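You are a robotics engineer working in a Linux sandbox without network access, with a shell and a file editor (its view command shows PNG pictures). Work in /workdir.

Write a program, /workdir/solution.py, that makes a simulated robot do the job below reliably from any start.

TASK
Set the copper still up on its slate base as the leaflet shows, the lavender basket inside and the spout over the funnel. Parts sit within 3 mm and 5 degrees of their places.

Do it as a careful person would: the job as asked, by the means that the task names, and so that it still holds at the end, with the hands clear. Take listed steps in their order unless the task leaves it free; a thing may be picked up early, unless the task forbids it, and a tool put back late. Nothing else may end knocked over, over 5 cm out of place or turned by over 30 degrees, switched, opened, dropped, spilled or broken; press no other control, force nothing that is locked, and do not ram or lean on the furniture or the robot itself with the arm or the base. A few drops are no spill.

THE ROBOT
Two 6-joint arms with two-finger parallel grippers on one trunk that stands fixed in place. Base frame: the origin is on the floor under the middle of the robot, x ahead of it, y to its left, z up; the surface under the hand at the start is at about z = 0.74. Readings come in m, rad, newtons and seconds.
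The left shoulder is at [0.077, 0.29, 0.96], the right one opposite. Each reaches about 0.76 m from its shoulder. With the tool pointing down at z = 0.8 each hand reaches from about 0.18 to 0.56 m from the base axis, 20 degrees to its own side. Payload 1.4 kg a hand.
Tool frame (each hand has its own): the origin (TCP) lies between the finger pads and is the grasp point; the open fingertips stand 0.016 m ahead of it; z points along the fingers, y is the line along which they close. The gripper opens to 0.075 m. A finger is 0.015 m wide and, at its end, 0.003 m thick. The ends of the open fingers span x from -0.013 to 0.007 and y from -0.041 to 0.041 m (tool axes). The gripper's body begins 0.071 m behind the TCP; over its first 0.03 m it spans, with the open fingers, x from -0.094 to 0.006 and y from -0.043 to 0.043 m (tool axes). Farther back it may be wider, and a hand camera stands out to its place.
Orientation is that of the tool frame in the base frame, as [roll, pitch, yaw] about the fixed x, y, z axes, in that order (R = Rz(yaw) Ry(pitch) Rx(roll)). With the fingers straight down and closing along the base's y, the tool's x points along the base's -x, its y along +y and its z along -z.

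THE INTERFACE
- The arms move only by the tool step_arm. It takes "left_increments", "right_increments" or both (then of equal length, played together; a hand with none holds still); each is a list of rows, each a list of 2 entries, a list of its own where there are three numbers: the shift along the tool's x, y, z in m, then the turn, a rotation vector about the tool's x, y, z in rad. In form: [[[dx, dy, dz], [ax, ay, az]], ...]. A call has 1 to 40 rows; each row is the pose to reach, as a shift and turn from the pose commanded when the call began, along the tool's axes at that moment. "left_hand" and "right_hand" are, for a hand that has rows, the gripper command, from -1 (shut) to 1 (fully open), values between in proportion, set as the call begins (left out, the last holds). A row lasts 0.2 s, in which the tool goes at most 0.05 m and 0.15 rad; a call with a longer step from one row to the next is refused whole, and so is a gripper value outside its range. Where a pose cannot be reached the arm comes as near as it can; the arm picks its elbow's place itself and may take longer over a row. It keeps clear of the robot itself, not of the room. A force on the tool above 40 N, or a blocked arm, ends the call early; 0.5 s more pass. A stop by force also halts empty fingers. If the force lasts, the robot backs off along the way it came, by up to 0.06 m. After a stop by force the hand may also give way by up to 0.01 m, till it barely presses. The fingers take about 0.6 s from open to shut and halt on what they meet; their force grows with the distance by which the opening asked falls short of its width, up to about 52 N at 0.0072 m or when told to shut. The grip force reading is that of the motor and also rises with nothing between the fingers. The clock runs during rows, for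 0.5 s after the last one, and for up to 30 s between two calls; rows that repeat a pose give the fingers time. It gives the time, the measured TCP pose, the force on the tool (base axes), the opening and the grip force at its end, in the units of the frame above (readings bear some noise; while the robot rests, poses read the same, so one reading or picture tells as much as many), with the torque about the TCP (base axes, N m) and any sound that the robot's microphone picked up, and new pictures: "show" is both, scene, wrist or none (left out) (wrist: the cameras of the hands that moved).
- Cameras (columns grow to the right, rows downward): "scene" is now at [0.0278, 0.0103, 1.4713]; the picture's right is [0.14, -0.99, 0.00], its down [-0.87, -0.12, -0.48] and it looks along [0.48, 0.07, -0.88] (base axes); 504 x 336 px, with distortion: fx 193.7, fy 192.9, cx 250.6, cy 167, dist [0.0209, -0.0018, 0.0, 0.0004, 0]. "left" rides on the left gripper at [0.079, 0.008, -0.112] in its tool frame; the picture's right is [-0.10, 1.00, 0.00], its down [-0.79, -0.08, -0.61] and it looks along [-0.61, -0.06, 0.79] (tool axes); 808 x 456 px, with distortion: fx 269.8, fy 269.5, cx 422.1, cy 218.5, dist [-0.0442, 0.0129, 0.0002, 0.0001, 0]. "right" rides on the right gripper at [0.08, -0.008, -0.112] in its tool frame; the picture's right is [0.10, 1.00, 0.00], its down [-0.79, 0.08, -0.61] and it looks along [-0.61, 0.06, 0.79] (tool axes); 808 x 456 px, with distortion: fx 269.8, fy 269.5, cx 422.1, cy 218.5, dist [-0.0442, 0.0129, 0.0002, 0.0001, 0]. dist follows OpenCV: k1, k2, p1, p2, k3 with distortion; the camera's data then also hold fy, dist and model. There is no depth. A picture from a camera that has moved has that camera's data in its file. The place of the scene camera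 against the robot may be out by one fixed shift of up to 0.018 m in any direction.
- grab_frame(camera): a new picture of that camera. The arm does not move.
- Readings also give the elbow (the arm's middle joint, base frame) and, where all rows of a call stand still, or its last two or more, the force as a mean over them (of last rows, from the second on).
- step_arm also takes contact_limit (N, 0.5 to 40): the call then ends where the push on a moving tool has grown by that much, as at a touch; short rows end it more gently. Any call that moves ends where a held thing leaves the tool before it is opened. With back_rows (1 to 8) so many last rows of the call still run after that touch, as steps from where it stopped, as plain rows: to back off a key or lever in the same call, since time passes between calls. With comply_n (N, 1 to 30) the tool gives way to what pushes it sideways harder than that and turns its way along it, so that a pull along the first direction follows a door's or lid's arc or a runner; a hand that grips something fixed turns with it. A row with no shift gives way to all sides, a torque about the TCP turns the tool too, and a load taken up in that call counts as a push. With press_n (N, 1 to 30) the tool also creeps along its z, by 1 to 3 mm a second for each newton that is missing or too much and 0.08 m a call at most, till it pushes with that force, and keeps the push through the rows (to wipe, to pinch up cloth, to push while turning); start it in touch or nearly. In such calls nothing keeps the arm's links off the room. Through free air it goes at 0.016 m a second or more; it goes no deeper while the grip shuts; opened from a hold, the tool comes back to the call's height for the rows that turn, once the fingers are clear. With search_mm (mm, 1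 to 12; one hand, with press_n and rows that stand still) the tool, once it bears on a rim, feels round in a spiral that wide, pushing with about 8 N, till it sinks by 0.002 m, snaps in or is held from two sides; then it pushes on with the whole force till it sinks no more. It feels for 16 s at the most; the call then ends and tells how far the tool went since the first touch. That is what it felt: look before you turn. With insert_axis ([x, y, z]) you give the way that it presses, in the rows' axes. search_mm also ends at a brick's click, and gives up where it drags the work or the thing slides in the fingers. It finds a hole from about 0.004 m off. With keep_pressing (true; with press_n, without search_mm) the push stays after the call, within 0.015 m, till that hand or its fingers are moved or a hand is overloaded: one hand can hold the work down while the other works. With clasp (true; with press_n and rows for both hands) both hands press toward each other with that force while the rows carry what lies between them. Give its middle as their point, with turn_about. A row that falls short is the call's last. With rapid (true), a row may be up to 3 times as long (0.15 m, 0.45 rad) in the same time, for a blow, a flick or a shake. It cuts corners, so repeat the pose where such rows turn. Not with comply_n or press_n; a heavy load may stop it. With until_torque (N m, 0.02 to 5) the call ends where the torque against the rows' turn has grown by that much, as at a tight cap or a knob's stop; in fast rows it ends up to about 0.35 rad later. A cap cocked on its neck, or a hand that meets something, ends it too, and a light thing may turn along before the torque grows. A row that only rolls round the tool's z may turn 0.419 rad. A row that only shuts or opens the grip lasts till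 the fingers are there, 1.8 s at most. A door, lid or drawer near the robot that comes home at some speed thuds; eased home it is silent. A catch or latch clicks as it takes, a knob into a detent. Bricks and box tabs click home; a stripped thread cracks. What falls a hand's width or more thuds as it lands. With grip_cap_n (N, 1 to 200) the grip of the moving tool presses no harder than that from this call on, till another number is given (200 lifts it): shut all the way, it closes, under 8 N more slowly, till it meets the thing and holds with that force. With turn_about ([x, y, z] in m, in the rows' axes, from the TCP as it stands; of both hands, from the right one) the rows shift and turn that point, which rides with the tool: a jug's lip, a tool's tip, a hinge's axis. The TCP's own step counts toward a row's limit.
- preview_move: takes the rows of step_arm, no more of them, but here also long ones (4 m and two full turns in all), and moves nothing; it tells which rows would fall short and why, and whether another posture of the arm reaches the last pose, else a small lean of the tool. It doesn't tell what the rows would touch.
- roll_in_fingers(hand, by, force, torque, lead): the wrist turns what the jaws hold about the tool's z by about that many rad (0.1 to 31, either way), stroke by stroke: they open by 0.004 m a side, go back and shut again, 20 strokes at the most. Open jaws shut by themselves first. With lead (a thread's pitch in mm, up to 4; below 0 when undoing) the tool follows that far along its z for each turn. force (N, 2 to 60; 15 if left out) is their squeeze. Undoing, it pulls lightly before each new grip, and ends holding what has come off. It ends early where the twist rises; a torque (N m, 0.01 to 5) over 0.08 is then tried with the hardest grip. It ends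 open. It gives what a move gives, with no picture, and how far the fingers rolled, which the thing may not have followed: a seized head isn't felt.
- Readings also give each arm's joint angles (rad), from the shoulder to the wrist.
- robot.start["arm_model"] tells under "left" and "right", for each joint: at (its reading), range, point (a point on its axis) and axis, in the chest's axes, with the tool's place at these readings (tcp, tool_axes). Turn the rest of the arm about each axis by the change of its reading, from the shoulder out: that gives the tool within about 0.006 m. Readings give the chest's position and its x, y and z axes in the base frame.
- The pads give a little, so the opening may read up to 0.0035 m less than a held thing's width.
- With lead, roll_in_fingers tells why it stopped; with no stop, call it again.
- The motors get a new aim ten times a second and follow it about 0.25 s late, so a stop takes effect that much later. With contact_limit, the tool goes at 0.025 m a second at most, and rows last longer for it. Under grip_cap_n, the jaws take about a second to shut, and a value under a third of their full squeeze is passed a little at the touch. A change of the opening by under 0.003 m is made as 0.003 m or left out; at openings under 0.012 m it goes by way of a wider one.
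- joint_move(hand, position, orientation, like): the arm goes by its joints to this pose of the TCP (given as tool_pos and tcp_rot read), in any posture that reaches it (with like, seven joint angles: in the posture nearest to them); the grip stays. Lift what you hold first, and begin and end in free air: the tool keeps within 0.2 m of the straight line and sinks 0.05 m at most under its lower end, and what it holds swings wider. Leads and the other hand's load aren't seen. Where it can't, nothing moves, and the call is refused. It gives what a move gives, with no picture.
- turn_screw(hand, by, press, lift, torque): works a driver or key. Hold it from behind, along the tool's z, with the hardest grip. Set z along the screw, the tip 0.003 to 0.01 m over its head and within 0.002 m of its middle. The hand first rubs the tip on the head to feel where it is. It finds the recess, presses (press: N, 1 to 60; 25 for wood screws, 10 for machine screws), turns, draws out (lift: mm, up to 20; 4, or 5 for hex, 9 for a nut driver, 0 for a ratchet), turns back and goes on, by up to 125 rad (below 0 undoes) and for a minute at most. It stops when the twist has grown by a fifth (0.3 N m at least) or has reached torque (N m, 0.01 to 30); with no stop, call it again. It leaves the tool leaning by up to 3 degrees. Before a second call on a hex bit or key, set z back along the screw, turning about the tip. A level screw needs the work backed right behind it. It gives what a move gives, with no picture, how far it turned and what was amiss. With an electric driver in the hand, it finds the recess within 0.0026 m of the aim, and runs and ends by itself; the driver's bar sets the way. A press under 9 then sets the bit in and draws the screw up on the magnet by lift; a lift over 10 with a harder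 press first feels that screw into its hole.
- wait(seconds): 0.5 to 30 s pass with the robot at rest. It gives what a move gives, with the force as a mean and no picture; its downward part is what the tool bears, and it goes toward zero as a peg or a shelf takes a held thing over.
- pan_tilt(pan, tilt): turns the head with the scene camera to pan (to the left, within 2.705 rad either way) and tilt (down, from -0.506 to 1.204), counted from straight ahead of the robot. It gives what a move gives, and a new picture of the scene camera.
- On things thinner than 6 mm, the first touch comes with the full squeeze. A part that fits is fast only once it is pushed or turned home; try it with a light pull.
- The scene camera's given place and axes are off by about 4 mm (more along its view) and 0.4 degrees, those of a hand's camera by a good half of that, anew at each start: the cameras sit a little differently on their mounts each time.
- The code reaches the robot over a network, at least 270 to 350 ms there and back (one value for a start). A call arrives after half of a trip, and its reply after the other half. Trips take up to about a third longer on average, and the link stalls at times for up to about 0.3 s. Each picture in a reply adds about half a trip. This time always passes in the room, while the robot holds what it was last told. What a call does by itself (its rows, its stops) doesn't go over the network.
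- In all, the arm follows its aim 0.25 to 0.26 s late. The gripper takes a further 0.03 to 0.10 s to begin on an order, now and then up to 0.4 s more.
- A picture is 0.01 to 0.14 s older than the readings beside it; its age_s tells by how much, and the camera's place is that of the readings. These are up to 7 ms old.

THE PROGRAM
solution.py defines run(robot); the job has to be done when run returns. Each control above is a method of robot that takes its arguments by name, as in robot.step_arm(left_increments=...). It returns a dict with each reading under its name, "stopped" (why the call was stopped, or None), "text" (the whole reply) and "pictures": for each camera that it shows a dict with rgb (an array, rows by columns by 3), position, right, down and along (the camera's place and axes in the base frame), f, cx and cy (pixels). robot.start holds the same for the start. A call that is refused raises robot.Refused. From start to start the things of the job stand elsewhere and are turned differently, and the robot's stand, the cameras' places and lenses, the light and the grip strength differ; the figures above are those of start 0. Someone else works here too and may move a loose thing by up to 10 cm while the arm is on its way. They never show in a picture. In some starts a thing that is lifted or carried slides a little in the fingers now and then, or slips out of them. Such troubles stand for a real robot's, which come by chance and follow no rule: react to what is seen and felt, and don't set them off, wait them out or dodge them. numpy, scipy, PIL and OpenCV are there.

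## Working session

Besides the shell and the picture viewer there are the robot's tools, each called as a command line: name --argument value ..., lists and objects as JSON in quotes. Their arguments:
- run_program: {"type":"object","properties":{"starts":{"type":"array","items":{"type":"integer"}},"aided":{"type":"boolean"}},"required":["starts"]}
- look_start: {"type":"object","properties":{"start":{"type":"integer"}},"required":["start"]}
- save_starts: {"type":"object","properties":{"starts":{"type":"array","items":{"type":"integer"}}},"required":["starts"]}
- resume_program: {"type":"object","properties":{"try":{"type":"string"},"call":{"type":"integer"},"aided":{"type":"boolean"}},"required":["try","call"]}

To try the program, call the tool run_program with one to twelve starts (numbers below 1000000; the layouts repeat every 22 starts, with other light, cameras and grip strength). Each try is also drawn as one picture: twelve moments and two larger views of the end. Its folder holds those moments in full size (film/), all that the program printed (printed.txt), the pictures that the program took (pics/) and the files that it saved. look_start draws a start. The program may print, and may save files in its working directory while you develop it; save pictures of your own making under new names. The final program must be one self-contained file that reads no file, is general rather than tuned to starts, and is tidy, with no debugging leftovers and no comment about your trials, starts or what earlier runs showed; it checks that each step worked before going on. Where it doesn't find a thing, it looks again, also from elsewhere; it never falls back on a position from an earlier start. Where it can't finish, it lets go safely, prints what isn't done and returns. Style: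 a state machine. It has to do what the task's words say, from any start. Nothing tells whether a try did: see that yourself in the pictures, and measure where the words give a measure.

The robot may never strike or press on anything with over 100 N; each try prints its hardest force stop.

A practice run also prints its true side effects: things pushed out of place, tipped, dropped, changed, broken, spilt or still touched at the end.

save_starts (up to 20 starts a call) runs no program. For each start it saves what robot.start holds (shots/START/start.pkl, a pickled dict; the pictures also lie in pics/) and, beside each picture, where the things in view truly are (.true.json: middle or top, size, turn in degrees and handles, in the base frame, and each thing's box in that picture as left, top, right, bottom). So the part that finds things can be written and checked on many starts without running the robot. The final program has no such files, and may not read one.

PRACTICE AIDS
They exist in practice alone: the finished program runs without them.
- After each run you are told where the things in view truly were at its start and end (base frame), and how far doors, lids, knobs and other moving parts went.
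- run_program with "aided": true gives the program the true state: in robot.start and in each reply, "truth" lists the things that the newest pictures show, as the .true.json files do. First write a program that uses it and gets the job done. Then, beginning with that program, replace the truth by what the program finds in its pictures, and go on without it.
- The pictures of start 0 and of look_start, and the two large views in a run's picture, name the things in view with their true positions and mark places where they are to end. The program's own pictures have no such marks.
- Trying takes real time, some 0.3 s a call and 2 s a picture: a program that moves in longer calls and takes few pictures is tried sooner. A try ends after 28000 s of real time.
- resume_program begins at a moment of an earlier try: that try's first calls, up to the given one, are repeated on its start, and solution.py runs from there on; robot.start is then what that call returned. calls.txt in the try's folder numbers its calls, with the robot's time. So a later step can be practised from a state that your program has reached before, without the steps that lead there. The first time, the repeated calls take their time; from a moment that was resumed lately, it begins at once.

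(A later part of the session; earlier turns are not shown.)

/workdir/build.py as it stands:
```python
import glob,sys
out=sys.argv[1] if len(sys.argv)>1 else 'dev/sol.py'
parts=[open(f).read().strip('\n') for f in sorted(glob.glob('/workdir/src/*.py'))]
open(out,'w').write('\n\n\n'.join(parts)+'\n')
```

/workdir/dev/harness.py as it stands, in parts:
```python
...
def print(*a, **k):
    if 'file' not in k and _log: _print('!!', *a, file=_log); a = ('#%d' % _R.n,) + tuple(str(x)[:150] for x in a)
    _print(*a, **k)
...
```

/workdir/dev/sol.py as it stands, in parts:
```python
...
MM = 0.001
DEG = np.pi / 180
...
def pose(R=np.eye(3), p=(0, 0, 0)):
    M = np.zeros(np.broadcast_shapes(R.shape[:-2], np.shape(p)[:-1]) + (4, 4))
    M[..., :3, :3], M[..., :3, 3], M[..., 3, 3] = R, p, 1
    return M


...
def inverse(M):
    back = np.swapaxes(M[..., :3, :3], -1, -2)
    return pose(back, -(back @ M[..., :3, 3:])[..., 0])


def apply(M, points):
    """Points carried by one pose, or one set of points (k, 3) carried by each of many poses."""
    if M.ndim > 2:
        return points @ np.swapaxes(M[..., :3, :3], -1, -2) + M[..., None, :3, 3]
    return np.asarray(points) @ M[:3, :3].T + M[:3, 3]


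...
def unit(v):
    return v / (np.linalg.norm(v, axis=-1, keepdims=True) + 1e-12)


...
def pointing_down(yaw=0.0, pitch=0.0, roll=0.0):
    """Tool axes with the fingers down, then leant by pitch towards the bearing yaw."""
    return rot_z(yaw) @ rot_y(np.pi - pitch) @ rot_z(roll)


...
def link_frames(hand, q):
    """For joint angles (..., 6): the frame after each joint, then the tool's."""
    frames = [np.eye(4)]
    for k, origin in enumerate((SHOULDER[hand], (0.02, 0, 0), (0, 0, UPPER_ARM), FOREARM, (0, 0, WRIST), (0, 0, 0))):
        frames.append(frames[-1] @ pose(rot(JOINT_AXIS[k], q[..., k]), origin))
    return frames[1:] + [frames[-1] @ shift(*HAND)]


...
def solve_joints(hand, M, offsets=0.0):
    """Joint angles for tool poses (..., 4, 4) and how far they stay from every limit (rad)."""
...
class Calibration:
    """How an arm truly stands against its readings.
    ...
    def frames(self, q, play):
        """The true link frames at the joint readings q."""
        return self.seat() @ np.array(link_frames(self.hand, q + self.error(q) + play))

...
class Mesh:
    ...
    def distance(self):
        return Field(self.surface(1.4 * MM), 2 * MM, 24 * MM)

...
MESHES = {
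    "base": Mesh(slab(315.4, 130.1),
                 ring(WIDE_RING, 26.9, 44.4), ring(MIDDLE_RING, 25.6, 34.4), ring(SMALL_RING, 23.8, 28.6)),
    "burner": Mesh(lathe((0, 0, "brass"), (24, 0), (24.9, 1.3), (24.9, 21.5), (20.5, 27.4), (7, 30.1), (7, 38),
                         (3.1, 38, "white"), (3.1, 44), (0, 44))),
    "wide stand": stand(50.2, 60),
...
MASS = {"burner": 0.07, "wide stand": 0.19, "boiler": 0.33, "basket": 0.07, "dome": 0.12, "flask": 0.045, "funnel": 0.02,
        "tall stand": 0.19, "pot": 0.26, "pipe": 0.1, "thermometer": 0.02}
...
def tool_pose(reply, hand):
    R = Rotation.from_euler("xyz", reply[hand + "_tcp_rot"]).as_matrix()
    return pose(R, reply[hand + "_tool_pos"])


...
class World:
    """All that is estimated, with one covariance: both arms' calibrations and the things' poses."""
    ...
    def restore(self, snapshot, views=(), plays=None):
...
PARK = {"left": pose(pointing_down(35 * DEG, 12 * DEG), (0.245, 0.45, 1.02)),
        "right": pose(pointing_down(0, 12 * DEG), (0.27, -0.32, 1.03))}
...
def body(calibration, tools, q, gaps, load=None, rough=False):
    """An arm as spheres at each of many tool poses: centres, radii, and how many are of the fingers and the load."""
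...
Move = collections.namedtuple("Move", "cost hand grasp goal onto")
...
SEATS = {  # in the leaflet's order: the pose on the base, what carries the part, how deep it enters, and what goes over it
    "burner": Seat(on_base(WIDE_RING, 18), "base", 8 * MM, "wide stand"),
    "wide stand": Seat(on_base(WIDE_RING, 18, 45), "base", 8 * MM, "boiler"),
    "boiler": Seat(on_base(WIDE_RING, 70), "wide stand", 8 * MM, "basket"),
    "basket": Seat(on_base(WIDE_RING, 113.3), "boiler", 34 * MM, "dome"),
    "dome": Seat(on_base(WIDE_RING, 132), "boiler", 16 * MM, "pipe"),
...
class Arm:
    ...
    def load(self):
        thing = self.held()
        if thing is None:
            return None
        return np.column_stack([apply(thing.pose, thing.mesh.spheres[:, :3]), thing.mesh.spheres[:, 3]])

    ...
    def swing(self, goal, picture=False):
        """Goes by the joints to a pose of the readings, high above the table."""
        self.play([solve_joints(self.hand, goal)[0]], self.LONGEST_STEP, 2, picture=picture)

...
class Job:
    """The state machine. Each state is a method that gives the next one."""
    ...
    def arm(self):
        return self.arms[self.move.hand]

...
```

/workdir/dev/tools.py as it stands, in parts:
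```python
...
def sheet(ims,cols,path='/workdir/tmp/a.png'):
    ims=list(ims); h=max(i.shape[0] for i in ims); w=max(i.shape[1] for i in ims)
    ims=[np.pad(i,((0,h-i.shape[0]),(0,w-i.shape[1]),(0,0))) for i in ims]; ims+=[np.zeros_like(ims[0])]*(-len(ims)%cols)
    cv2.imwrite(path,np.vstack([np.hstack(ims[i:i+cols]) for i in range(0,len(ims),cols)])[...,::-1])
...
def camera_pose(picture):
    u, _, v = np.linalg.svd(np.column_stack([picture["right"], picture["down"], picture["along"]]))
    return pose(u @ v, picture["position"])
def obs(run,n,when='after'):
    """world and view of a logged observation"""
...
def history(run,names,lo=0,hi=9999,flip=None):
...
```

```bash
cd /workdir && ./lg 021_start20 | cut -c1-700
```

```text
SURVEY the still #0 ; TAKE_STOCK the still #20 ; 
burner #20 left seat cost 1.2 lean 0/0; #21 burne 0.93/76 d0.1; #22 burne 0.95/105 d0.2; #28 burne 0.91/100 d1.4; #34 burne 0.91/75 d0.6; SITS [1.  0.2 0.5] tilt 0.1 yaw 75.1; 
wide stand #34 left seat cost 0.6 lean 0/0; #35 wide  0.88/386 d0.1; #36 wide  0.90/484 d0.1; #42 wide  0.87/517 d5.9; #43 wide  0.85/513 d0.0; #50 wide  0.78/370 d0.3; SITS [-0.2  0.2  0. ] tilt 0.1 yaw 89.9; 
boiler #50 left seat cost 1.1 lean 10/10; #51 boile 0.86/260 d0.2; #52 boile 0.95/285 d0.1; #57 boile 0.96/227 d1.5; #63 boile 0.91/235 d0.4; SITS [ 0.1  0.4 -0.1] tilt 0.1 yaw 45.1; 
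basket #63 left seat cost 0.7 lean 0/0; #64 baske 0.91/91 d0.1; #65 baske 0.82/120 d0.1; #70 baske 0.97/113 d0.7; #76 baske 0.97/80 d0.8; SITS [1.  0.1 0.2] tilt 0.2 yaw -150.0; 
dome #76 left seat cost 0.6 lean 10/10; #77 dome 0.90/123 d0.1; #78 dome 0.95/155 d0.1; #83 dome 0.97/148 d0.9; #90 dome 0.87/126 d0.5; SITS [-0.3 -0.5  0.1] tilt 0.1 yaw 75.0; 
flask #90 right seat cost 0.7 lean 0/0; FAR #91 4.6; #92 flask 0.90/81 d0.3; #93 flask 0.86/105 d0.2; #98 flask 0.87/94 d0.5; #105 flask 0.75/77 d0.5; SITS [-0.4 -0.6  0. ] tilt 0.2 yaw 135.1; 
funnel #105 right seat cost 1.0 lean 10/10; #106 funne 0.95/76 d0.3; #107 dome 0.58/38 d0.1|funne 0.93/102 d0.1; TEXT the right forearm leant on something, up to 5 N; TEXT the right forearm leant on something, up to 8 N; TEXT the right forearm leant on something, up to 8 N; !! funnel: the fingers met something; TEXT the right forearm leant on something, up to 7 N; #114 boile 0.45/53 d0.2|dome 0.10/41 d0.6|funne 0.92/99 d0.1; 
funnel #114 left seat cost 2.1 lean 20/20; #117 base 0.28/157 d0.2|wide  0.34/125 d0.2|boile 0.42/73 d1.0|funne 0.88/56 d2.3|tall  0.48/127 d0.2|therm 0.22/27 d0.3; #119 dome 0.16/45 d0.6|funne 0.96/100 d1.3; #124 dome 0.77/30 d1.1|flask 0.88/17 d1.0|funne 0.95/86 d0.3; #130 dome 0.52/89 d0.2|funne 0.93/58 d1.2; SITS [-1.4 -0.7  0.4] tilt 1.1 yaw 90.0; 
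tall stand #130 right seat cost 0.8 lean 10/10; FAR #131 3.9; #132 tall  0.93/350 d0.4; #133 tall  0.91/440 d0.3; FAR #137 4.2; #137 funne 0.95/126 d1.1|tall  0.82/418 d4.9; #144 tall  0.81/309 d0.3; SITS [ 0.6 -0.  -0.1] tilt 0.1 yaw 89.9; 
pot #144 right seat cost 1.9 lean 20/20; #145 flask 0.52/27 d0.4|pot 0.84/204 d0.1; #146 pot 0.87/255 d0.2|therm 0.57/21 d0.2; #151 dome 0.91/140 d3.0|pot 0.84/261 d0.6; #157 pot 0.92/214 d0.6; SITS [ 0.5 -0.2  0.5] tilt 0.2 yaw 0.0; 
pipe #157 right air cost 12.0 lean 1/60; #158 pipe 0.84/162 d0.1; #159 flask 0.56/55 d0.2|pot 0.42/67 d0.1|pipe 0.74/209 d0.2; #163 pipe 0.85/144 d1.8; OFFER pipe #163 ; 
pipe #163 left seat cost 2.1 lean 91/60; #164 pipe 0.91/162 d1.0; #165 pipe 0.90/200 d0.3; #173 pipe 0.93/128 d0.8; #180 dome 0.59/125 d0.3|pipe 0.94/172 d0.8; SITS [-0.2  1.1  0.4] tilt 0.1 yaw -0.5; 
thermometer #180 right seat cost 11.1 lean 16/90; FAR #181 3.8; #182 therm 0.78/69 d0.1; TEXT the right forearm leant on something, up to 6 N; #183 therm 0.85/73 d0.0; TEXT the right forearm leant on something, up to 18 N; TEXT the right forearm leant on something, up to 13 N; TEXT the right forearm leant on something, up to 12 N; !! thermometer: the fingers met something; TEXT the right forearm leant on something, up to 12 N; 
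thermometer #188 right seat cost 12.0 lean 16/90; #189 therm 0.77/71 d0.0; TEXT the right forearm leant on something, up to 8 N; #190 therm 0.82/76 d0.0; TEXT the right forearm leant on something, up to 18 N; TEXT the right forearm leant on something, up to 13 N; TEXT the right forearm leant on something, up to 22 N / stops so far: 1 / stopped in row 6 (right hand): the arm was blocked; the commanded pose is now the measured one; !! thermometer: the right arm was halted: stopped in row 6 (right hand): the arm was blocked; the commanded pose is now the measured one; TEXT stops so far: 1; TEXT stops so far: 1; TEXT stops so far: 1; #196 therm 0.88/74 d0.0; 
thermometer #196 right seat cost 13.3 lean 16/90; TEXT stops so far: 1; #197 therm 0.88/69 d0.0; TEXT the right forearm leant on something, up to 8 N / stops so far: 1; #198 therm 0.87/75 d0.1; TEXT the right forearm leant on something, up to 13 N / stops so far: 1; TEXT stops so far: 1; TEXT stops so far: 1; TEXT stops so far: 1; TEXT stops so far: 1; TEXT stops so far: 1; TEXT stops so far: 1; #205 dome 0.96/23 d3.6|pipe 0.72/275 d1.2|therm 0.80/65 d0.6; TEXT stops so far: 1; TEXT stops so far: 1; TEXT stops so far: 1; TEXT stops so far: 1; TEXT stops so far: 1; TEXT stops so far: 1; #211 dome 0.87/54 d1.2|pot 0.47/19 d0.3|therm 0.93/41 d0.3; SITS [-0.7  2.6 -0.1] tilt 0.3 yaw -150.0; GO_B
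thermometer #215 right table cost 11.8 lean 70/25; TEXT stops so far: 1; FAR #216 3.8; TEXT stops so far: 1; #217 therm 0.98/51 d0.2; TEXT stops so far: 1; #218 dome 0.52/31 d0.1|therm 0.97/72 d0.2; TEXT stops so far: 1; TEXT stops so far: 1; TEXT stops so far: 1; TEXT stops so far: 1; TEXT stops so far: 1; FAR #223 3.8; TEXT stops so far: 1; #224 therm 0.84/68 d0.4; TEXT stops so far: 1; TEXT stops so far: 1; TEXT stops so far: 1; TEXT stops so far: 1; TEXT stops so far: 1; TEXT stops so far: 1; TEXT stops so far: 1; TEXT stops so far: 1; TEXT stops so far: 1; #233 base 0.53/193 d0.1|flask 0.34/35 d0.2|funne 0.47/68 d0.6|tall  0.36/172 d0.1|therm 1.00/57 d2.8; 
pipe #233 left table cost 9.2 lean 45/27; TEXT stops so far: 1; FAR #234 4.9; TEXT stops so far: 1; #235 pipe 0.94/162 d0.0; TEXT stops so far: 1; #236 pipe 0.95/206 d0.0; TEXT stops so far: 1; TEXT stops so far: 1; TEXT stops so far: 1; TEXT stops so far: 1; TEXT stops so far: 1; #241 pipe 0.94/139 d0.6; TEXT stops so far: 1; TEXT stops so far: 1; TEXT stops so far: 1; TEXT stops so far: 1; TEXT stops so far: 1; TEXT stops so far: 1; #247 pipe 0.74/176 d6.2; 
dome #247 left seat cost 0.5 lean 10/10; TEXT stops so far: 1; FAR #248 4.3; #248 dome 0.82/131 d0.1|pipe 0.56/27 d1.2; TEXT stops so far: 1; #249 dome 0.82/158 d0.2|pipe 0.48/27 d0.3; TEXT stops so far: 1; TEXT stops so far: 1; TEXT stops so far: 1; TEXT stops so far: 1; TEXT stops so far: 1; #254 dome 0.92/148 d0.9|pipe 0.53/30 d0.2; TEXT stops so far: 1; TEXT stops so far: 1; TEXT stops so far: 1; TEXT stops so far: 1; TEXT stops so far: 1; TEXT stops so far: 1; #260 dome 0.92/130 d0.5|pipe 0.46/28 d0.1; SITS [-0.4  2.8  0.4] tilt 0.4 yaw 74.9; TEXT stops so far: 1; TEXT stops so far: 1; #262 base 0.02/41 d0.1|wide  0.38/37 d0.2|boile 0.32/60 d0.1|dome 0.41/131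 d0.6|pipe 0.82/79 d2.4; !! 
dome #264 left seat cost 0.5 lean 10/10; TEXT stops so far: 1; #265 dome 0.92/131 d0.2|pipe 0.44/27 d0.1; TEXT stops so far: 1; #266 dome 0.93/157 d0.2|pipe 0.57/30 d0.3; TEXT stops so far: 1; TEXT stops so far: 1; TEXT stops so far: 1; TEXT stops so far: 1; TEXT stops so far: 1; TEXT stops so far: 1; #272 baske 0.50/20 d0.6|dome 0.97/147 d2.6; TEXT stops so far: 1; TEXT stops so far: 1; TEXT stops so far: 1; TEXT stops so far: 1; TEXT stops so far: 1; TEXT stops so far: 1; #278 dome 0.86/130 d0.6|pipe 0.59/27 d0.1; SITS [0.  2.6 0.3] tilt 0.3 yaw 74.9; 
pipe #278 left seat cost 1.8 lean 1/75; TEXT stops so far: 1; FAR #279 6.4; #279 pipe 0.83/168 d2.6; TEXT stops so far: 1; #280 pipe 0.76/216 d0.4; TEXT stops so far: 1; TEXT stops so far: 1; TEXT stops so far: 1; TEXT stops so far: 1; TEXT stops so far: 1; TEXT stops so far: 1; FAR #286 3.6; #286 pipe 0.88/158 d0.9; TEXT stops so far: 1; #287 pipe 0.90/156 d0.1; TEXT stops so far: 1; TEXT stops so far: 1; TEXT stops so far: 1; TEXT stops so far: 1; TEXT stops so far: 1; TEXT stops so far: 1; #293 pipe 0.99/194 d0.8; SITS [-0.6  1.3  0.6] tilt 0.2 yaw -1.4; 
thermometer #293 right seat cost 3.4 lean 26/70; TEXT stops so far: 1; TEXT stops so far: 1; #295 therm 0.98/60 d0.2; TEXT stops so far: 1; #296 flask 0.53/55 d0.0|funne 0.43/30 d0.1|therm 0.93/89 d0.1; TEXT stops so far: 1; TEXT stops so far: 1; TEXT stops so far: 1; TEXT stops so far: 1; TEXT stops so far: 1; TEXT stops so far: 1; #302 therm 0.81/68 d0.6; TEXT stops so far: 1; TEXT stops so far: 1; TEXT stops so far: 1; TEXT stops so far: 1; TEXT stops so far: 1; TEXT stops so far: 1; #308 therm 0.93/45 d0.9; SITS [-2.3  2.8  0.1] tilt 0.7 yaw -120.1; TEXT stops so far: 1; #309 therm 0.80/44 d0.8; INSPECT the still #309 ; TEXT stops so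 far: 1; FAR #310 3.8; #310 flask 0.54/56 d0.3; TEXT st
```

```bash
cd /workdir && ./lg 021_start20 105 116; ./lg 021_start20 180 198; cat > tmp/q.py <<'E'
from tools import *
for n in (106,107,114,183,190):
    w,v=obs('021_start20',n); print(n,v.hand,v.q/DEG, [ (k,w.things[k].pose[:3,3].round(3)) for k in ('base','dome','funnel','thermometer')]); print(np.array([F[:3,3] for F in v.frames]).round(3)*1e3)
history('021_start20',['dome','boiler'],90,215)
E
./py tmp/q.py
```

```text
 #105 r rows 11 [ -2 2 -13 1 1 -3] F [-1 0 -1] gap 62.2 miss [-2.5 -1.2 0.6] 0.2deg
 OBS #105 flask 0.75/77 d0.5 [] 0.7s
CHECK flask #105 t=292 
 SITS [-0.4 -0.6 0. ] tilt 0.2 yaw 135.1
PLAN funnel #105 t=292 
APPROACH funnel #105 t=292 right seat cost 1.0 lean 10/10
 #106 r rows 13 [ 0 2 8 -6 -3 1] F [0 0 0] gap 58.5 miss [travel] 0.9
 OBS #106 funne 0.95/76 d0.3 [] 0.9s
 #107 r rows 7 [ 2 2 10 -9 -6 2] F [0 0 1] gap 58.5 miss [ 0.8 -0.3 -0.2] 0.3deg
 OBS #107 dome 0.58/38 d0.1|funne 0.93/102 d0.1 [] 1.0s
GRASP funnel #107 t=301 
 TEXT the right forearm leant on something, up to 5 N
 #108 r rows 5 [ 3 24 -3 12 1 1] F [ 0 -3 2] gap 58.5 miss [2.1 3.9 6.2] 1.6deg
 TEXT the right forearm leant on something, up to 8 N
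 #109 r rows 2 [ 2 29 -1 13 -2 -1] F [-1 -3 3] gap 58.5 miss [3.2 4. 6. ] 1.2deg
 TEXT the right forearm leant on something, up to 8 N
 #110 r rows 2 [ 2 37 5 14 -2 -3] F [-2 -4 3] gap 58.5 miss [2.4 4.3 6.1] 1.1deg
!! funnel: the fingers met something
RECOVER funnel #110 t=306 
 TEXT the right forearm leant on something, up to 7 N
 #111 r rows 1 [ 2 3 -3 2 0 -2] F [ 1 0 -3] gap 58.5
 #112 r rows 1 [ 2 3 -3 -3 -1 -2] F [ 0 1 -1] gap 58.5
 #113 r rows 7 [-1 -8 2 -4 0 0] F [ 0 2 -1] gap 58.5 miss [ 0.1 -0.1 0.1] 0.2deg
 #114 r rows 1 [-1 -8 2 -4 0 1] F [ 0 1 -1] gap 58.5
 OBS #114 boile 0.45/53 d0.2|dome 0.10/41 d0.6|funne 0.92/99 d0.1 [] 1.1s
PLAN funnel #114 t=312 
APPROACH funnel #114 t=312 left seat cost 2.1 lean 20/20
 #115 r rows 16 [-2 -2 0 0 3 -5] F [-1 1 -1] gap 58.5 miss [travel] 0.6
 #116 l rows 17 [-1 5 -7 6 -5 5] F [-3 4 -1] gap 58.1 miss [travel] 1.3


 #180 l rows 1 [-4 -2 -5 3 -8 -2] F [1 0 0] gap 30.3
 OBS #180 dome 0.59/125 d0.3|pipe 0.94/172 d0.8 [] 0.6s
CHECK pipe #180 t=492 
 SITS [-0.2 1.1 0.4] tilt 0.1 yaw -0.5
PLAN thermometer #180 t=492 
APPROACH thermometer #180 t=492 right seat cost 11.1 lean 16/90
 #181 l rows 23 [ 8 -8 -1 6 4 3] F [ 0 -2 -1] gap 30.3 miss [travel] 3.8
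 FAR #181 3.8
 #182 r rows 24 [ 3 9 -4 1 -1 0] F [0 0 0] gap 29.2 miss [travel] 0.8
 OBS #182 therm 0.78/69 d0.1 [] 0.7s
 TEXT the right forearm leant on something, up to 6 N
 #183 r rows 3 [ 4 22 8 13 -5 1] F [1 2 2] gap 29.2 miss [5.3 7. 4.5] 2.1deg
 OBS #183 therm 0.85/73 d0.0 [] 0.6s
GRASP thermometer #183 t=508 
 TEXT the right forearm leant on something, up to 18 N
 #184 r rows 6 [ 1 75 33 67 -4 3] F [-1 -1 6] gap 29.2 miss [17.3 35.2 20.2] 8.7deg
 TEXT the right forearm leant on something, up to 13 N
 #185 r rows 7 [ 2 84 42 79 -2 -1] F [-1 -2 9] gap 29.2 miss [16.1 37.1 18.6] 9.1deg
 TEXT the right forearm leant on something, up to 12 N
 #186 r rows 8 [ 2 83 42 80 -3 1] F [-1 -2 8] gap 29.2 miss [16.9 36.9 18.5] 9.1deg
!! thermometer: the fingers met something
RECOVER thermometer #186 t=516 
 TEXT the right forearm leant on something, up to 12 N
 #187 r rows 2 [ 1 0 7 -3 -1 2] F [-2 -5 1] gap 29.2
 #188 r rows 1 [ 1 0 9 -4 -1 1] F [-1 -2 0] gap 29.2
PLAN thermometer #188 t=518 
APPROACH thermometer #188 t=518 right seat cost 12.0 lean 16/90
 #189 r rows 7 [ 1 6 -5 3 0 1] F [ 0 -2 0] gap 29.2 miss [travel] 1.2
 OBS #189 therm 0.77/71 d0.0 [] 0.7s
 TEXT the right forearm leant on something, up to 8 N
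 #190 r rows 3 [-1 18 4 23 -3 4] F [2 3 2] gap 29.2 miss [4.2 7.7 2.1] 2.2deg
 OBS #190 therm 0.82/76 d0.0 [] 0.4s
GRASP thermometer #190 t=524 
 TEXT the right forearm leant on something, up to 18 N
 #191 r rows 6 [ 7 69 46 41 -4 9] F [-1 -3 9] gap 29.2 miss [18.3 31.4 22.6] 7.7deg
 TEXT the right forearm leant on something, up to 13 N
 #192 r rows 7 [ 6 86 38 84 -1 0] F [-1 -3 9] gap 29.2 miss [17. 36.4 18.1] 9.2deg
 TEXT the right forearm leant on something, up to 22 N / stops so far: 1 / stopped in row 6 (right hand): the arm was blocked; the commanded pose is now the measured one
 #193 r rows 8 [0 0 0 0 0 0] F [ 1 0 -1] gap 29.2
!! thermometer: the right arm was halted: stopped in row 6 (right hand): the arm was blocked; the commanded pose is now the measured one
RECOVER thermometer #193 t=531 
 TEXT stops so far: 1
 #194 r rows 1 [ 0 0 -1 1 0 -2] F [1 0 0] gap 29.2
 TEXT stops so far: 1
 #195 r rows 1 [ 0 0 -1 1 0 -2] F [0 0 0] gap 29.2
 TEXT stops so far: 1
 #196 r rows 7 [-3 -7 -2 -6 -1 -6] F [-1 0 0] gap 29.2 miss [-1.5 -1.8 0.3] 0.6deg
 OBS #196 therm 0.88/74 d0.0 [] 0.8s
PLAN thermometer #196 t=535 
APPROACH thermometer #196 t=535 right seat cost 13.3 lean 16/90
 TEXT stops so far: 1
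 #197 r rows 5 [ 0 6 -3 -6 -2 -10] F [-2 -2 0] gap 29.2 miss [travel] 1.5
 OBS #197 therm 0.88/69 d0.0 [] 0.7s
 TEXT the right forearm leant on something, up to 8 N / stops so far: 1
 #198 r rows 3 [ 1 16 14 -3 -2 -5] F [0 2 2] gap 29.2 miss [3.4 6.1 4.5] 1.5deg
 OBS #198 therm 0.87/75 d0.1 [] 0.4s
GRASP thermometer #198 t=542 
 TEXT the right forearm leant on something, up to 13 N / stops so far: 1

106 right [ 55.33  29.56  90.92  59.88 -10.09  94.59] [('base', array([0.34, 0.04, 0.74])), ('dome', array([0.34, 0.13, 0.87])), ('funnel', array([0.21, 0.08, 0.74])), ('thermometer', array([ 0.21, -0.03,  0.75]))]
[[  54. -302.  960.]
 [  66. -285.  960.]
 [ 138. -176. 1190.]
 [ 277.   22. 1117.]
 [ 278.   22. 1043.]
 [ 278.   22. 1043.]
 [ 223.   68.  886.]]
107 right [ 57.12  36.02  98.17  45.79 -10.09  96.42] [('base', array([0.34, 0.04, 0.74])), ('dome', array([0.34, 0.13, 0.87])), ('funnel', array([0.21, 0.08, 0.74])), ('thermometer', array([ 0.21, -0.03,  0.75]))]
[[  55. -302.  960.]
 [  66. -285.  960.]
 [ 148. -153. 1173.]
 [ 268.   29. 1045.]
 [ 270.   29.  971.]
 [ 270.   29.  971.]
 [ 215.   75.  815.]]
114 right [ 57.05  35.02  98.17  45.72 -10.26  96.53] [('base', array([0.34, 0.04, 0.74])), ('dome', array([0.34, 0.13, 0.87])), ('funnel', array([0.21, 0.08, 0.74])), ('thermometer', array([ 0.21, -0.03,  0.75]))]
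[[  55. -302.  960.]
 [  65. -285.  960.]
 [ 146. -156. 1176.]
 [ 267.   27. 1051.]
 [ 269.   29.  977.]
 [ 269.   29.  977.]
 [ 215.   78.  822.]]
183 right [ 61.81  45.71  84.35  63.01  -8.05 -40.82] [('base', array([0.34, 0.04, 0.74])), ('dome', array([0.34, 0.14, 0.87])), ('funnel', array([ 0.34, -0.08,  0.8 ])), ('thermometer', array([ 0.21, -0.03,  0.75]))]
[[  55. -302.  960.]
 [  64. -285.  960.]
 [ 153. -117. 1143.]
 [ 262.   81. 1032.]
 [ 255.   67.  959.]
 [ 255.   67.  959.]
 [ 227.    6.  801.]]
190 right [ 61.79  45.69  84.9   62.18  -8.14 -40.87] [('base', array([0.34, 0.04, 0.74])), ('dome', array([0.34, 0.14, 0.87])), ('funnel', array([ 0.34, -0.08,  0.8 ])), ('thermometer', array([ 0.21, -0.03,  0.75]))]
[[  54. -302.  960.]
 [  64. -285.  960.]
 [ 152. -117. 1143.]
 [ 260.   81. 1030.]
 [ 254.   68.  957.]
 [ 254.   68.  957.]
 [ 226.    7.  798.]]
90 l  | dome true [-92.   -1.2 173. ] yaw -3 tilt 0 err [-1.1  0.8  0.6] | boile true [-92.   -0.2 108. ] yaw 58 tilt 0 err [-0.5  0.5  0.7]
92 r  | dome true [-92.   -1.2 173. ] yaw -3 tilt 0 err [-1.1  0.8  0.7] | boile true [-92.   -0.2 108. ] yaw 58 tilt 0 err [-0.4  0.5  0.8]
93 r  | dome true [-92.   -1.2 173. ] yaw -3 tilt 0 err [-0.9  0.7  0.8] | boile true [-92.   -0.2 108. ] yaw 58 tilt 0 err [-0.3  0.5  0.9]
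98 r  | dome true [-92.   -1.2 173. ] yaw -3 tilt 0 err [-0.9  0.2  1.2] | boile true [-92.   -0.2 108. ] yaw 58 tilt 0 err [0.1 0.2 1.1]
105 r  | dome true [-92.   -1.2 173. ] yaw -3 tilt 0 err [-1.3  0.1  1. ] | boile true [-92.   -0.2 108. ] yaw 58 tilt 0 err [0.2 0.3 1.1]
106 r  | dome true [-92.   -1.2 173. ] yaw -3 tilt 0 err [-0.9 -0.2  1.2] | boile true [-92.   -0.2 108. ] yaw 58 tilt 0 err [ 0.1 -0.1  1. ]
107 r  | dome true [-92.   -1.2 173. ] yaw -3 tilt 0 err [-0.8 -0.5  1.1] | boile true [-92.   -0.2 108. ] yaw 58 tilt 0 err [-0.1 -0.4  1.2]
114 r  | dome true [-95.1   0.7 173. ] yaw -4 tilt 0 err [ 1.7 -3.1  0.7] | boile true [-93.1   0.8 108. ] yaw 58 tilt 0 err [ 0.7 -1.6  1.2]
117 l  | dome true [-95.1   0.7 173. ] yaw -4 tilt 0 err [ 1.3 -2.5  0.7] | boile true [-93.1   0.8 108. ] yaw 58 tilt 0 err [-0.3 -1.2  1.6]
119 l  | dome true [-95.1   0.7 173. ] yaw -4 tilt 0 err [ 1.7 -2.6  0.4] | boile true [-93.1   0.8 108. ] yaw 58 tilt 0 err [-0.6 -1.2  1.8]
124 l  | dome true [-95.1   0.7 173. ] yaw -4 tilt 0 err [ 1.7 -1.5 -0.3] | boile true [-93.1   0.8 108. ] yaw 58 tilt 0 err [-0.5 -0.9  1.6]
130 l  | dome true [-95.1   0.7 173. ] yaw -4 tilt 0 err [ 1.6 -1.1 -0.4] | boile true [-93.1   0.8 108. ] yaw 58 tilt 0 err [-0.5 -0.6  1.5]
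132 r  | dome true [-95.1   0.7 173. ] yaw -4 tilt 0 err [ 1.8 -1.1 -0.4] | boile true [-93.1   0.8 108. ] yaw 58 tilt 0 err [-0.4 -0.6  1.6]
133 r  | dome true [-95.1   0.7 173. ] yaw -4 tilt 0 err [ 2.  -1.2 -0.3] | boile true [-93.1   0.8 108. ] yaw 58 tilt 0 err [-0.2 -0.7  1.6]
137 r  | dome true [-95.1   0.7 173. ] yaw -4 tilt 0 err [ 2.6 -1.5  0.2] | boile true [-93.1   0.8 108. ] yaw 58 tilt 0 err [-0.1 -0.4  1.5]
144 r  | dome true [-95.1   0.7 173. ] yaw -4 tilt 0 err [ 2.8 -1.2  0.3] | boile true [-93.1   0.8 108. ] yaw 58 tilt 0 err [ 0.1 -0.4  1.5]
145 r  | dome true [-95.1   0.7 173. ] yaw -4 tilt 0 err [ 2.9 -1.1  0.3] | boile true [-93.1   0.8 108. ] yaw 58 tilt 0 err [ 0.2 -0.3  1.5]
146 r  | dome true [-95.1   0.7 173. ] yaw -4 tilt 0 err [ 2.7 -0.7  0.4] | boile true [-93.1   0.8 108. ] yaw 58 tilt 0 err [ 0.  -0.1  1.6]
151 r  | dome true [-95.1   0.7 173. ] yaw -4 tilt 0 err [-0.1  0.1  1.4] | boile true [-93.1   0.8 108. ] yaw 58 tilt 0 err [-0.7 -0.4  1.6]
157 r  | dome true [-95.1   0.7 173. ] yaw -4 tilt 0 err [-0.4  0.1  1.9] | boile true [-93.1   0.8 108. ] yaw 58 tilt 0 err [-0.8 -0.5  1.5]
158 r  | dome true [-95.1   0.7 173. ] yaw -4 tilt 0 err [-0.5  0.4  1.9] | boile true [-93.1   0.8 108. ] yaw 58 tilt 0 err [-0.8 -0.3  1.5]
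159 r  | dome true [-95.1   0.7 173. ] yaw -4 tilt 0 err [-0.5  0.6  1.9] | boile true [-93.1   0.8 108. ] yaw 58 tilt 0 err [-0.8 -0.1  1.5]
163 r  | dome true [-95.1   0.7 173. ] yaw -4 tilt 0 err [-0.5  0.6  2. ] | boile true [-93.1   0.8 108. ] yaw 58 tilt 0 err [-0.8 -0.2  1.6]
164 l  | dome true [-95.1   0.7 173. ] yaw -4 tilt 0 err [-0.5  0.6  2. ] | boile true [-93.1   0.8 108. ] yaw 58 tilt 0 err [-0.8 -0.2  1.6]
165 l  | dome true [-95.1   0.7 173. ] yaw -4 tilt 0 err [-0.4  0.6  2. ] | boile true [-93.1   0.8 108. ] yaw 58 tilt 0 err [-0.8 -0.2  1.6]
173 l  | dome true [-95.1   0.7 173. ] yaw -4 tilt 0 err [ 0.2 -0.3  2. ] | boile true [-93.1   0.8 108. ] yaw 58 tilt 0 err [-0.6 -0.6  1.3]
180 l  | dome true [-93.1   1.8 173. ] yaw -4 tilt 0 err [-1.6 -1.5  1.9] | boile true [-93.1   0.8 108. ] yaw 58 tilt 0 err [-0.7 -0.7  1. ]
182 r  | dome true [-93.1   1.8 173. ] yaw -4 tilt 0 err [-1.9 -1.4  1.9] | boile true [-93.1   0.8 108. ] yaw 58 tilt 0 err [-0.8 -0.6  0.7]
183 r  | dome true [-94.1   1.7 173. ] yaw -6 tilt 0 err [-0.9 -1.4  1.9] | boile true [-93.1   0.8 108. ] yaw 58 tilt 0 err [-0.9 -0.7  0.7]
189 r  | dome true [-93.1   0.8 173. ] yaw -14 tilt 0 err [-1.9 -0.5  2. ] | boile true [-93.1   0.8 108. ] yaw 58 tilt 0 err [-0.9 -0.8  0.8]
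190 r  | dome true [-94.1   1.7 173. ] yaw -15 tilt 0 err [-0.9 -1.5  2. ] | boile true [-94.1   0.7 108. ] yaw 58 tilt 0 err [ 0.1 -0.8  0.9]
196 r  | dome true [-94.1   1.7 173. ] yaw -23 tilt 0 err [-0.6 -1.6  1.4] | boile true [-94.1   0.7 108. ] yaw 57 tilt 0 err [ 0.2 -0.9  1.1]
197 r  | dome true [-94.1   1.7 173. ] yaw -23 tilt 0 err [-0.8 -1.8  1.5] | boile true [-94.1   0.7 108. ] yaw 57 tilt 0 err [ 0.2 -1.1  1.1]
198 r  | dome true [-94.1   1.7 173. ] yaw -25 tilt 0 err [-0.7 -1.7  1.5] | boile true [-94.1   0.7 108. ] yaw 57 tilt 0 err [ 0.2 -1.   1.1]
205 r  | dome true [-92.2   4.8 173. ] yaw -24 tilt 0 err [-2.1 -0.9  1.4] | boile true [-92.2   2.8 108. ] yaw 59 tilt 0 err [-1.8 -3.1  1.1]
211 r  | dome true [-92.2   3.8 173. ] yaw -24 tilt 0 err [-2.2  1.1  0.6] | boile true [-92.2   2.8 108. ] yaw 59 tilt 0 err [-1.8 -3.1  1.1]
213 l  | dome true [-92.2   3.8 173. ] yaw -24 tilt 0 err [-1.7  0.3  0.5] | boile true [-92.2   2.8 108. ] yaw 59 tilt 0 err [-1.8 -0.8  1.2]
```

View /workdir/runs/021_start20/film.png

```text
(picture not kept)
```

```bash
cd /workdir && python build.py && cat dev/sol.py > solution.py && cat >> solution.py <<'E'

def run(robot):
    import pickle
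    job = Job(robot); L, R = job.arms['left'], job.arms['right']; out = []
    L.swing(PARK['left']); R.swing(PARK['right'])
    def shot():
        r = robot.step_arm(left_increments=[[[0,0,0],[0,0,0]]], show='both')
        out.append(dict(pics=r['pictures'], l=tool_pose(r,'left'), r=tool_pose(r,'right'))); pickle.dump(out, open('arm.pkl','wb'))
    L.swing(pose(pointing_down(-62*DEG, 58*DEG), (0.27, -0.03, 1.02)))
    for p, yaw, pitch, roll in (((0.36,-0.3,0.9),0,0,0), ((0.36,-0.3,0.9),0,0,90), ((0.36,-0.3,0.9),0,0,-90), ((0.52,-0.3,0.98),0,60,0), ((0.3,-0.42,0.9),-30,0,0), ((0.36,-0.2,0.92),90,30,0)):
        R.swing(pose(pointing_down(yaw*DEG, pitch*DEG, roll*DEG), p)); shot()
    R.swing(PARK['right'])
    L.swing(pose(pointing_down(-62*DEG, 85*DEG), (0.29, -0.08, 1.14))); shot()
    R.swing(pose(pointing_down(0, 60*DEG, 0), (0.58,-0.3,0.95))); shot()
E
./py - <<'E'
from tools import *
for p,pi in (((0.27, -0.03, 1.02),58),((0.29, -0.08, 1.14),85)): print(solve_joints('left',pose(pointing_down(-62*DEG, pi*DEG), p)))
for p, yaw, pitch, roll in (((0.36,-0.3,0.9),0,0,0), ((0.36,-0.3,0.9),0,0,90), ((0.36,-0.3,0.9),0,0,-90), ((0.52,-0.3,0.98),0,60,0), ((0.3,-0.42,0.9),-30,0,0), ((0.36,-0.2,0.92),90,30,0),((0.58,-0.3,0.95),0,60,0)): print(solve_joints('right',pose(pointing_down(yaw*DEG, pitch*DEG, roll*DEG), p)))
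E
```

```text
(array([-0.97, -0.22,  2.17,  0.19,  0.09,  0.06]), np.float64(0.8889768442057804))
(array([-0.99, -0.24,  2.1 , -0.2 ,  0.09,  0.01]), np.float64(0.956339294865558))
(array([ 0.  ,  0.32,  1.78,  1.05, -0.  ,  0.  ]), np.float64(0.4894105805152067))
(array([-0.15,  0.17,  1.97,  1.01, -0.  ,  1.43]), np.float64(0.5281413212799928))
(array([ 0.15,  0.17,  1.97,  1.01,  0.  , -1.43]), np.float64(0.5281413212799928))
(array([ 0.  ,  0.06,  2.09, -0.06, -0.  ,  0.  ]), np.float64(0.9608591861352731))
(array([-0.47,  0.2 ,  1.93,  1.01,  0.  ,  0.05]), np.float64(0.5215206827613303))
(array([ 0.18,  0.13,  1.94,  0.98, -0.51, -1.36]), np.float64(0.5586726979168446))
(array([ 0.  ,  0.32,  1.91, -0.13, -0.  ,  0.  ]), np.float64(1.1466856182845862))
```

run_program --starts '[3]'

```text
start 3: the program ran to its end; ended at 56 s after 20 calls; force stops 0; side effects: none; picture: runs/022_start3/film.png
truly, at the start (base frame, m): slate still base middle [0.369, 0.082, 0.753], turned -90.0 degrees; spirit burner middle [0.226, 0.191, 0.762], turned -162.0 degrees; wide iron stand middle [0.323, 0.45, 0.77], turned 80.0 degrees; copper boiler middle [0.485, 0.519, 0.778], turned 14.0 degrees; lavender basket middle [0.46, 0.325, 0.769], turned 145.0 degrees; onion dome middle [0.339, 0.32, 0.781], turned 103.0 degrees; small glass flask middle [0.374, -0.258, 0.768], turned -1.0 degrees; enamel funnel middle [0.235, 0.109, 0.757], turned 126.0 degrees; tall iron stand middle [0.211, -0.245, 0.785], turned -75.0 degrees; cooling pot middle [0.486, -0.233, 0.785], turned -148.0 degrees; swan neck pipe middle [0.435, -0.122, 0.786], turned 180.0 degrees; thermometer middle [0.307, -0.191, 0.749], turned -81.0 degrees; drilled oak block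 middle [0.368, -0.122, 0.762], turned -180.0 degrees; leaflet middle [0.673, 0.108, 0.873], turned -89.0 degrees
truly, at the end (base frame, m): slate still base middle [0.369, 0.082, 0.753], turned -90.0 degrees; spirit burner middle [0.226, 0.191, 0.762], turned -162.0 degrees; copper boiler middle [0.485, 0.519, 0.778], turned 14.0 degrees; small glass flask middle [0.374, -0.258, 0.768], turned -1.0 degrees; enamel funnel middle [0.235, 0.109, 0.757], turned 126.0 degrees; tall iron stand middle [0.211, -0.245, 0.785], turned -75.0 degrees; cooling pot middle [0.486, -0.233, 0.785], turned -148.0 degrees; swan neck pipe middle [0.435, -0.122, 0.786], turned 180.0 degrees; thermometer middle [0.307, -0.191, 0.749], turned -81.0 degrees; drilled oak block middle [0.368, -0.122, 0.762], turned -180.0 degrees; leaflet middle [0.673, 0.108, 0.873], turned -89.0 degrees
```

```bash
cd /workdir && cat > tmp/armview.py <<'E'
from tools import *
S=pickle.load(open('runs/022_start3/arm.pkl','rb'))
def proj(pic,P):
    C=camera_pose(pic); l=apply(inverse(C),P); xy=l[:,:2]/l[:,2:]; r2=(xy**2).sum(1,keepdims=True); k=pic['dist']
    return xy*(1+k[0]*r2+k[1]*r2*r2)*pic['f']+(pic['cx'],pic['cy']), l[:,2]
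def draw(s,cam,k=2,hand='right'):
    pic=s['pics'][cam]; im=cv2.resize(((pic['rgb']/255.)**.6*255).astype(np.uint8),None,fx=k,fy=k,interpolation=cv2.INTER_CUBIC)
    T=s[hand[0]]; c=Calibration(hand); c.values[:]=0; q=solve_joints(hand,T)[0]
    C,R,n=body(c,T[None],q[None],[.075]); C=C[0][n:]; R=R[n:]
    mask=np.zeros(im.shape[:2],np.uint8); Cc=camera_pose(pic)[:3,3]
    for p,r in zip(C,R):
        d=unit(p-Cc); a=unit(np.cross(d,Z+.01)); b=np.cross(d,a); t=np.linspace(0,6.28,30)[:,None]
        uv,z=proj(pic,p+r*(np.cos(t)*a+np.sin(t)*b))
        if (z>.03).all(): cv2.fillConvexPoly(mask,((uv+.5)*k).astype(np.int32),1)
    im[(mask>0)&(cv2.erode(mask,np.ones((3,3),np.uint8))==0)]=(0,255,0)
    F=np.array(link_frames(hand,q))[:,:3,3]; uv,z=proj(pic,F)
    for u in uv: cv2.circle(im,tuple(((u+.5)*k).astype(int)),3,(255,0,0),-1)
    u=((uv[4]+.5)*k).astype(int); h=330 if cam!='scene' else 160
    im=np.pad(im,((h,h),(h,h),(0,0))); im=im[u[1]:u[1]+2*h,u[0]:u[0]+2*h]
    return cv2.resize(im,(520,520),interpolation=cv2.INTER_AREA)
if __name__=='__main__': sheet([draw(S[i],'left') for i in (0,1,3,4,5,7)],3)
E
./py tmp/armview.py
```

```text
(no output)
```

View /workdir/tmp/a.png

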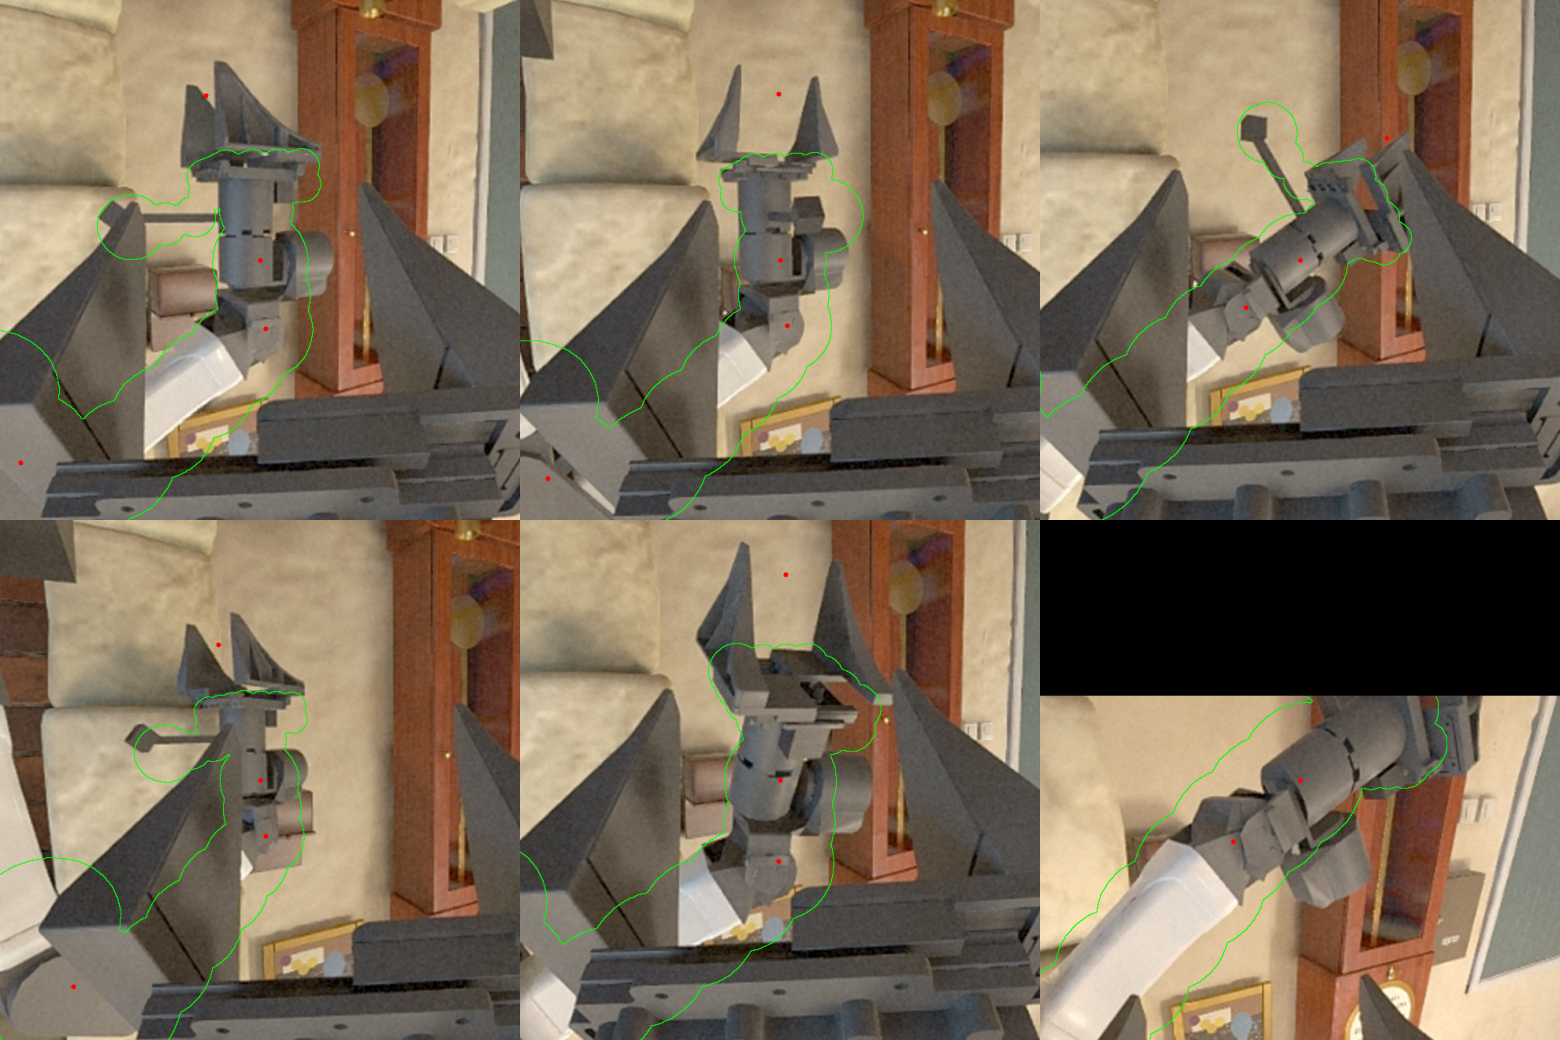

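```bash
cd /workdir && cat > tmp/q.py <<'E'
from tools import *
for n in (107,114,182,183,189,190,196,197,198):
    w,v=obs('021_start20',n); out=[]
    for c in ((-50,0,74),(-60,0,74),(-70,0,74),(-60,0,50),(-60,0,90)):
        p=apply(v.frames[3],np.array([c])*MM)
        out.append(min((float(w.things[k].mesh.distance(apply(inverse(w.things[k].pose),p))[0]*1e3),k) for k in('dome','pipe','pot','boiler') if w.things[k].holder is None))
    print(n,['%.0f %s'%o for o in out])
E
./py tmp/q.py; cat > tmp/land.py <<'E'
from tools import *
import re
rows=[]
for r in sorted(sum([glob.glob(f'runs/{p}*/') for p in sys.argv[1:]],[])):
    calls={c['n']:c for c in pickle.load(open(r+'calls.pkl','rb'))}
    chk=sorted(glob.glob(r+'state*_check.pkl'))
    for f in sorted(glob.glob(r+'state*_release.pkl')):
        s=pickle.load(open(f,'rb')); m=Move(*s['move']); name=s['job']['agenda'][0][0]
        if m.onto!='seat': continue
        g=[c for c in chk if int(c.split('state')[1][:4])>s['n']]
        if not g: continue
        s2=pickle.load(open(g[0],'rb')); w=World(); w.restore(s['world']); h=m.hand; M=w.things[name].pose
        w.arms[h].payload=((6,MASS[name],apply(M,MESHES[name].mass_centre)),)
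        T=w.arms[h].frames(calls[s['n']]['q'],s['play'][h])[-1]; T1=w.arms[h].frames(calls[s['n']+1]['q'],s['play'][h])[-1]
        B=w.things['base'].pose; c=MESHES[name].centre*(name=='pipe',0,1); P=s2['world'][2]
        ideal=apply(SEATS[name].pose,c); pred=apply(inverse(B)@T@M,c)-ideal; pred1=apply(inverse(B)@T1@M,c)-ideal; est=apply(inverse(P['base'][0])@P[name][0],c)-ideal
        ty=(B[:3,:3].T@T[:3,1])[:2]; ty=unit(ty); tx=np.array([-ty[1],ty[0]]); tx*=np.sign(tx@(B[:3,:3].T@T[:3,0])[:2])
        d=(est-pred)[:2]
        rows.append((name,*pred*1e3,*(pred1-pred)*1e3,*est[:2]*1e3,d@tx*1e3,d@ty*1e3))
for k in list(SEATS)+['']:
    A=np.array([r[1:] for r in rows if k in r[0]]); print('%-11s'%k,len(A),'pred',A[:,:3].mean(0).round(1),A[:,:3].std(0).round(1),'relax',A[:,3:6].mean(0).round(1),A[:,3:6].std(0).round(1),'est',A[:,6:8].mean(0).round(1),A[:,6:8].std(0).round(1),'d tool xy',A[:,8:].mean(0).round(1),A[:,8:].std(0).round(1))
E
./py tmp/land.py 021
```

```text
107 ['68 dome', '58 dome', '49 dome', '70 dome', '50 dome']
114 ['71 dome', '62 dome', '53 dome', '75 dome', '55 dome']
182 ['47 dome', '41 dome', '34 dome', '49 dome', '31 dome']
183 ['46 dome', '39 dome', '33 dome', '50 dome', '31 dome']
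189 ['48 dome', '42 dome', '35 dome', '52 dome', '33 dome']
190 ['46 dome', '39 dome', '33 dome', '52 dome', '31 dome']
196 ['62 dome', '56 dome', '50 dome', '56 pipe', '45 dome']
197 ['49 dome', '42 dome', '36 dome', '51 pipe', '33 dome']
198 ['46 dome', '40 dome', '34 dome', '51 dome', '31 dome']
burner      8 pred [ 0.1 -0.1  0.7] [0.7 0.7 0.3] relax [-0.  -0.   0.2] [0.3 0.2 0.1] est [ 0.2 -0.4] [0.5 0.5] d tool xy [-0.3 -0. ] [0.8 0.4]
wide stand  8 pred [0.  0.3 0.4] [0.4 0.5 0.4] relax [ 0.1 -0.  -0.3] [0.5 0.4 0.4] est [0.3 0. ] [0.4 0.2] d tool xy [ 0.  -0.2] [0.3 0.6]
boiler      8 pred [0.3 0.1 1.1] [0.3 0.5 0.3] relax [-0.   0.  -0.3] [0.5 0.4 0.3] est [ 0.3 -0. ] [0.6 0.4] d tool xy [-0.3  0.1] [0.6 0.3]
basket      8 pred [0.1 0.2 1. ] [0.7 0.7 0.3] relax [ 0.2 -0.1  0.2] [0.3 0.3 0.1] est [ 0.2 -0.1] [0.7 0.5] d tool xy [ 0.1 -0. ] [0.5 0.3]
dome        10 pred [-0.3  0.4  1. ] [0.7 1.3 0.3] relax [-0.1  0.1 -0. ] [0.2 0.3 0.1] est [-0.   0.4] [0.6 1.2] d tool xy [ 0.  -0.5] [0.4 0.3]
flask       8 pred [0.1 0.1 1.5] [0.4 0.6 0.3] relax [ 0.2 -0.1  0.3] [0.3 0.2 0.2] est [ 0. -0.] [0.6 0.6] d tool xy [-0.2  0.4] [0.4 0.4]
funnel      9 pred [-0.1 -0.2  1.1] [0.9 0.8 0.4] relax [-0.   0.   0.3] [0.2 0.3 0.2] est [ 0.6 -0.3] [1.3 1.4] d tool xy [-1.1 -0.1] [1.8 0.5]
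tall stand  8 pred [0.1 0.1 0.4] [0.6 0.4 0.2] relax [ 0.3  0.1 -0.2] [0.4 0.5 0.2] est [0.3 0.2] [0.4 0.5] d tool xy [ 0.2 -0.1] [0.2 0.7]
pot         8 pred [0.5 0.2 1.1] [0.5 0.6 0.3] relax [-0.  -0.1 -0.1] [0.3 0.3 0.2] est [0.2 0. ] [0.4 0.7] d tool xy [0.2 0.3] [0.4 0.2]
pipe        10 pred [ 0.7 -0.2  2.1] [1.  1.3 1.5] relax [ 0.2 -0.   0.1] [0.7 0.6 0.8] est [ 0.6 -0.1] [0.7 1.1] d tool xy [ 0.1 -0.1] [0.8 0.8]
thermometer 8 pred [0.1 1.2 1.3] [1.2 1.4 0.5] relax [ 0.1 -0.3  0.3] [0.4 0.6 0.2] est [0.2 0.7] [1.2 1.3] d tool xy [-0.2  0.2] [0.6 0.4]
            93 pred [0.1 0.2 1.1] [0.8 1.  0.7] relax [ 0.1 -0.   0. ] [0.4 0.4 0.4] est [0.3 0. ] [0.8 0.9] d tool xy [-0.1 -0. ] [0.8 0.6]
```

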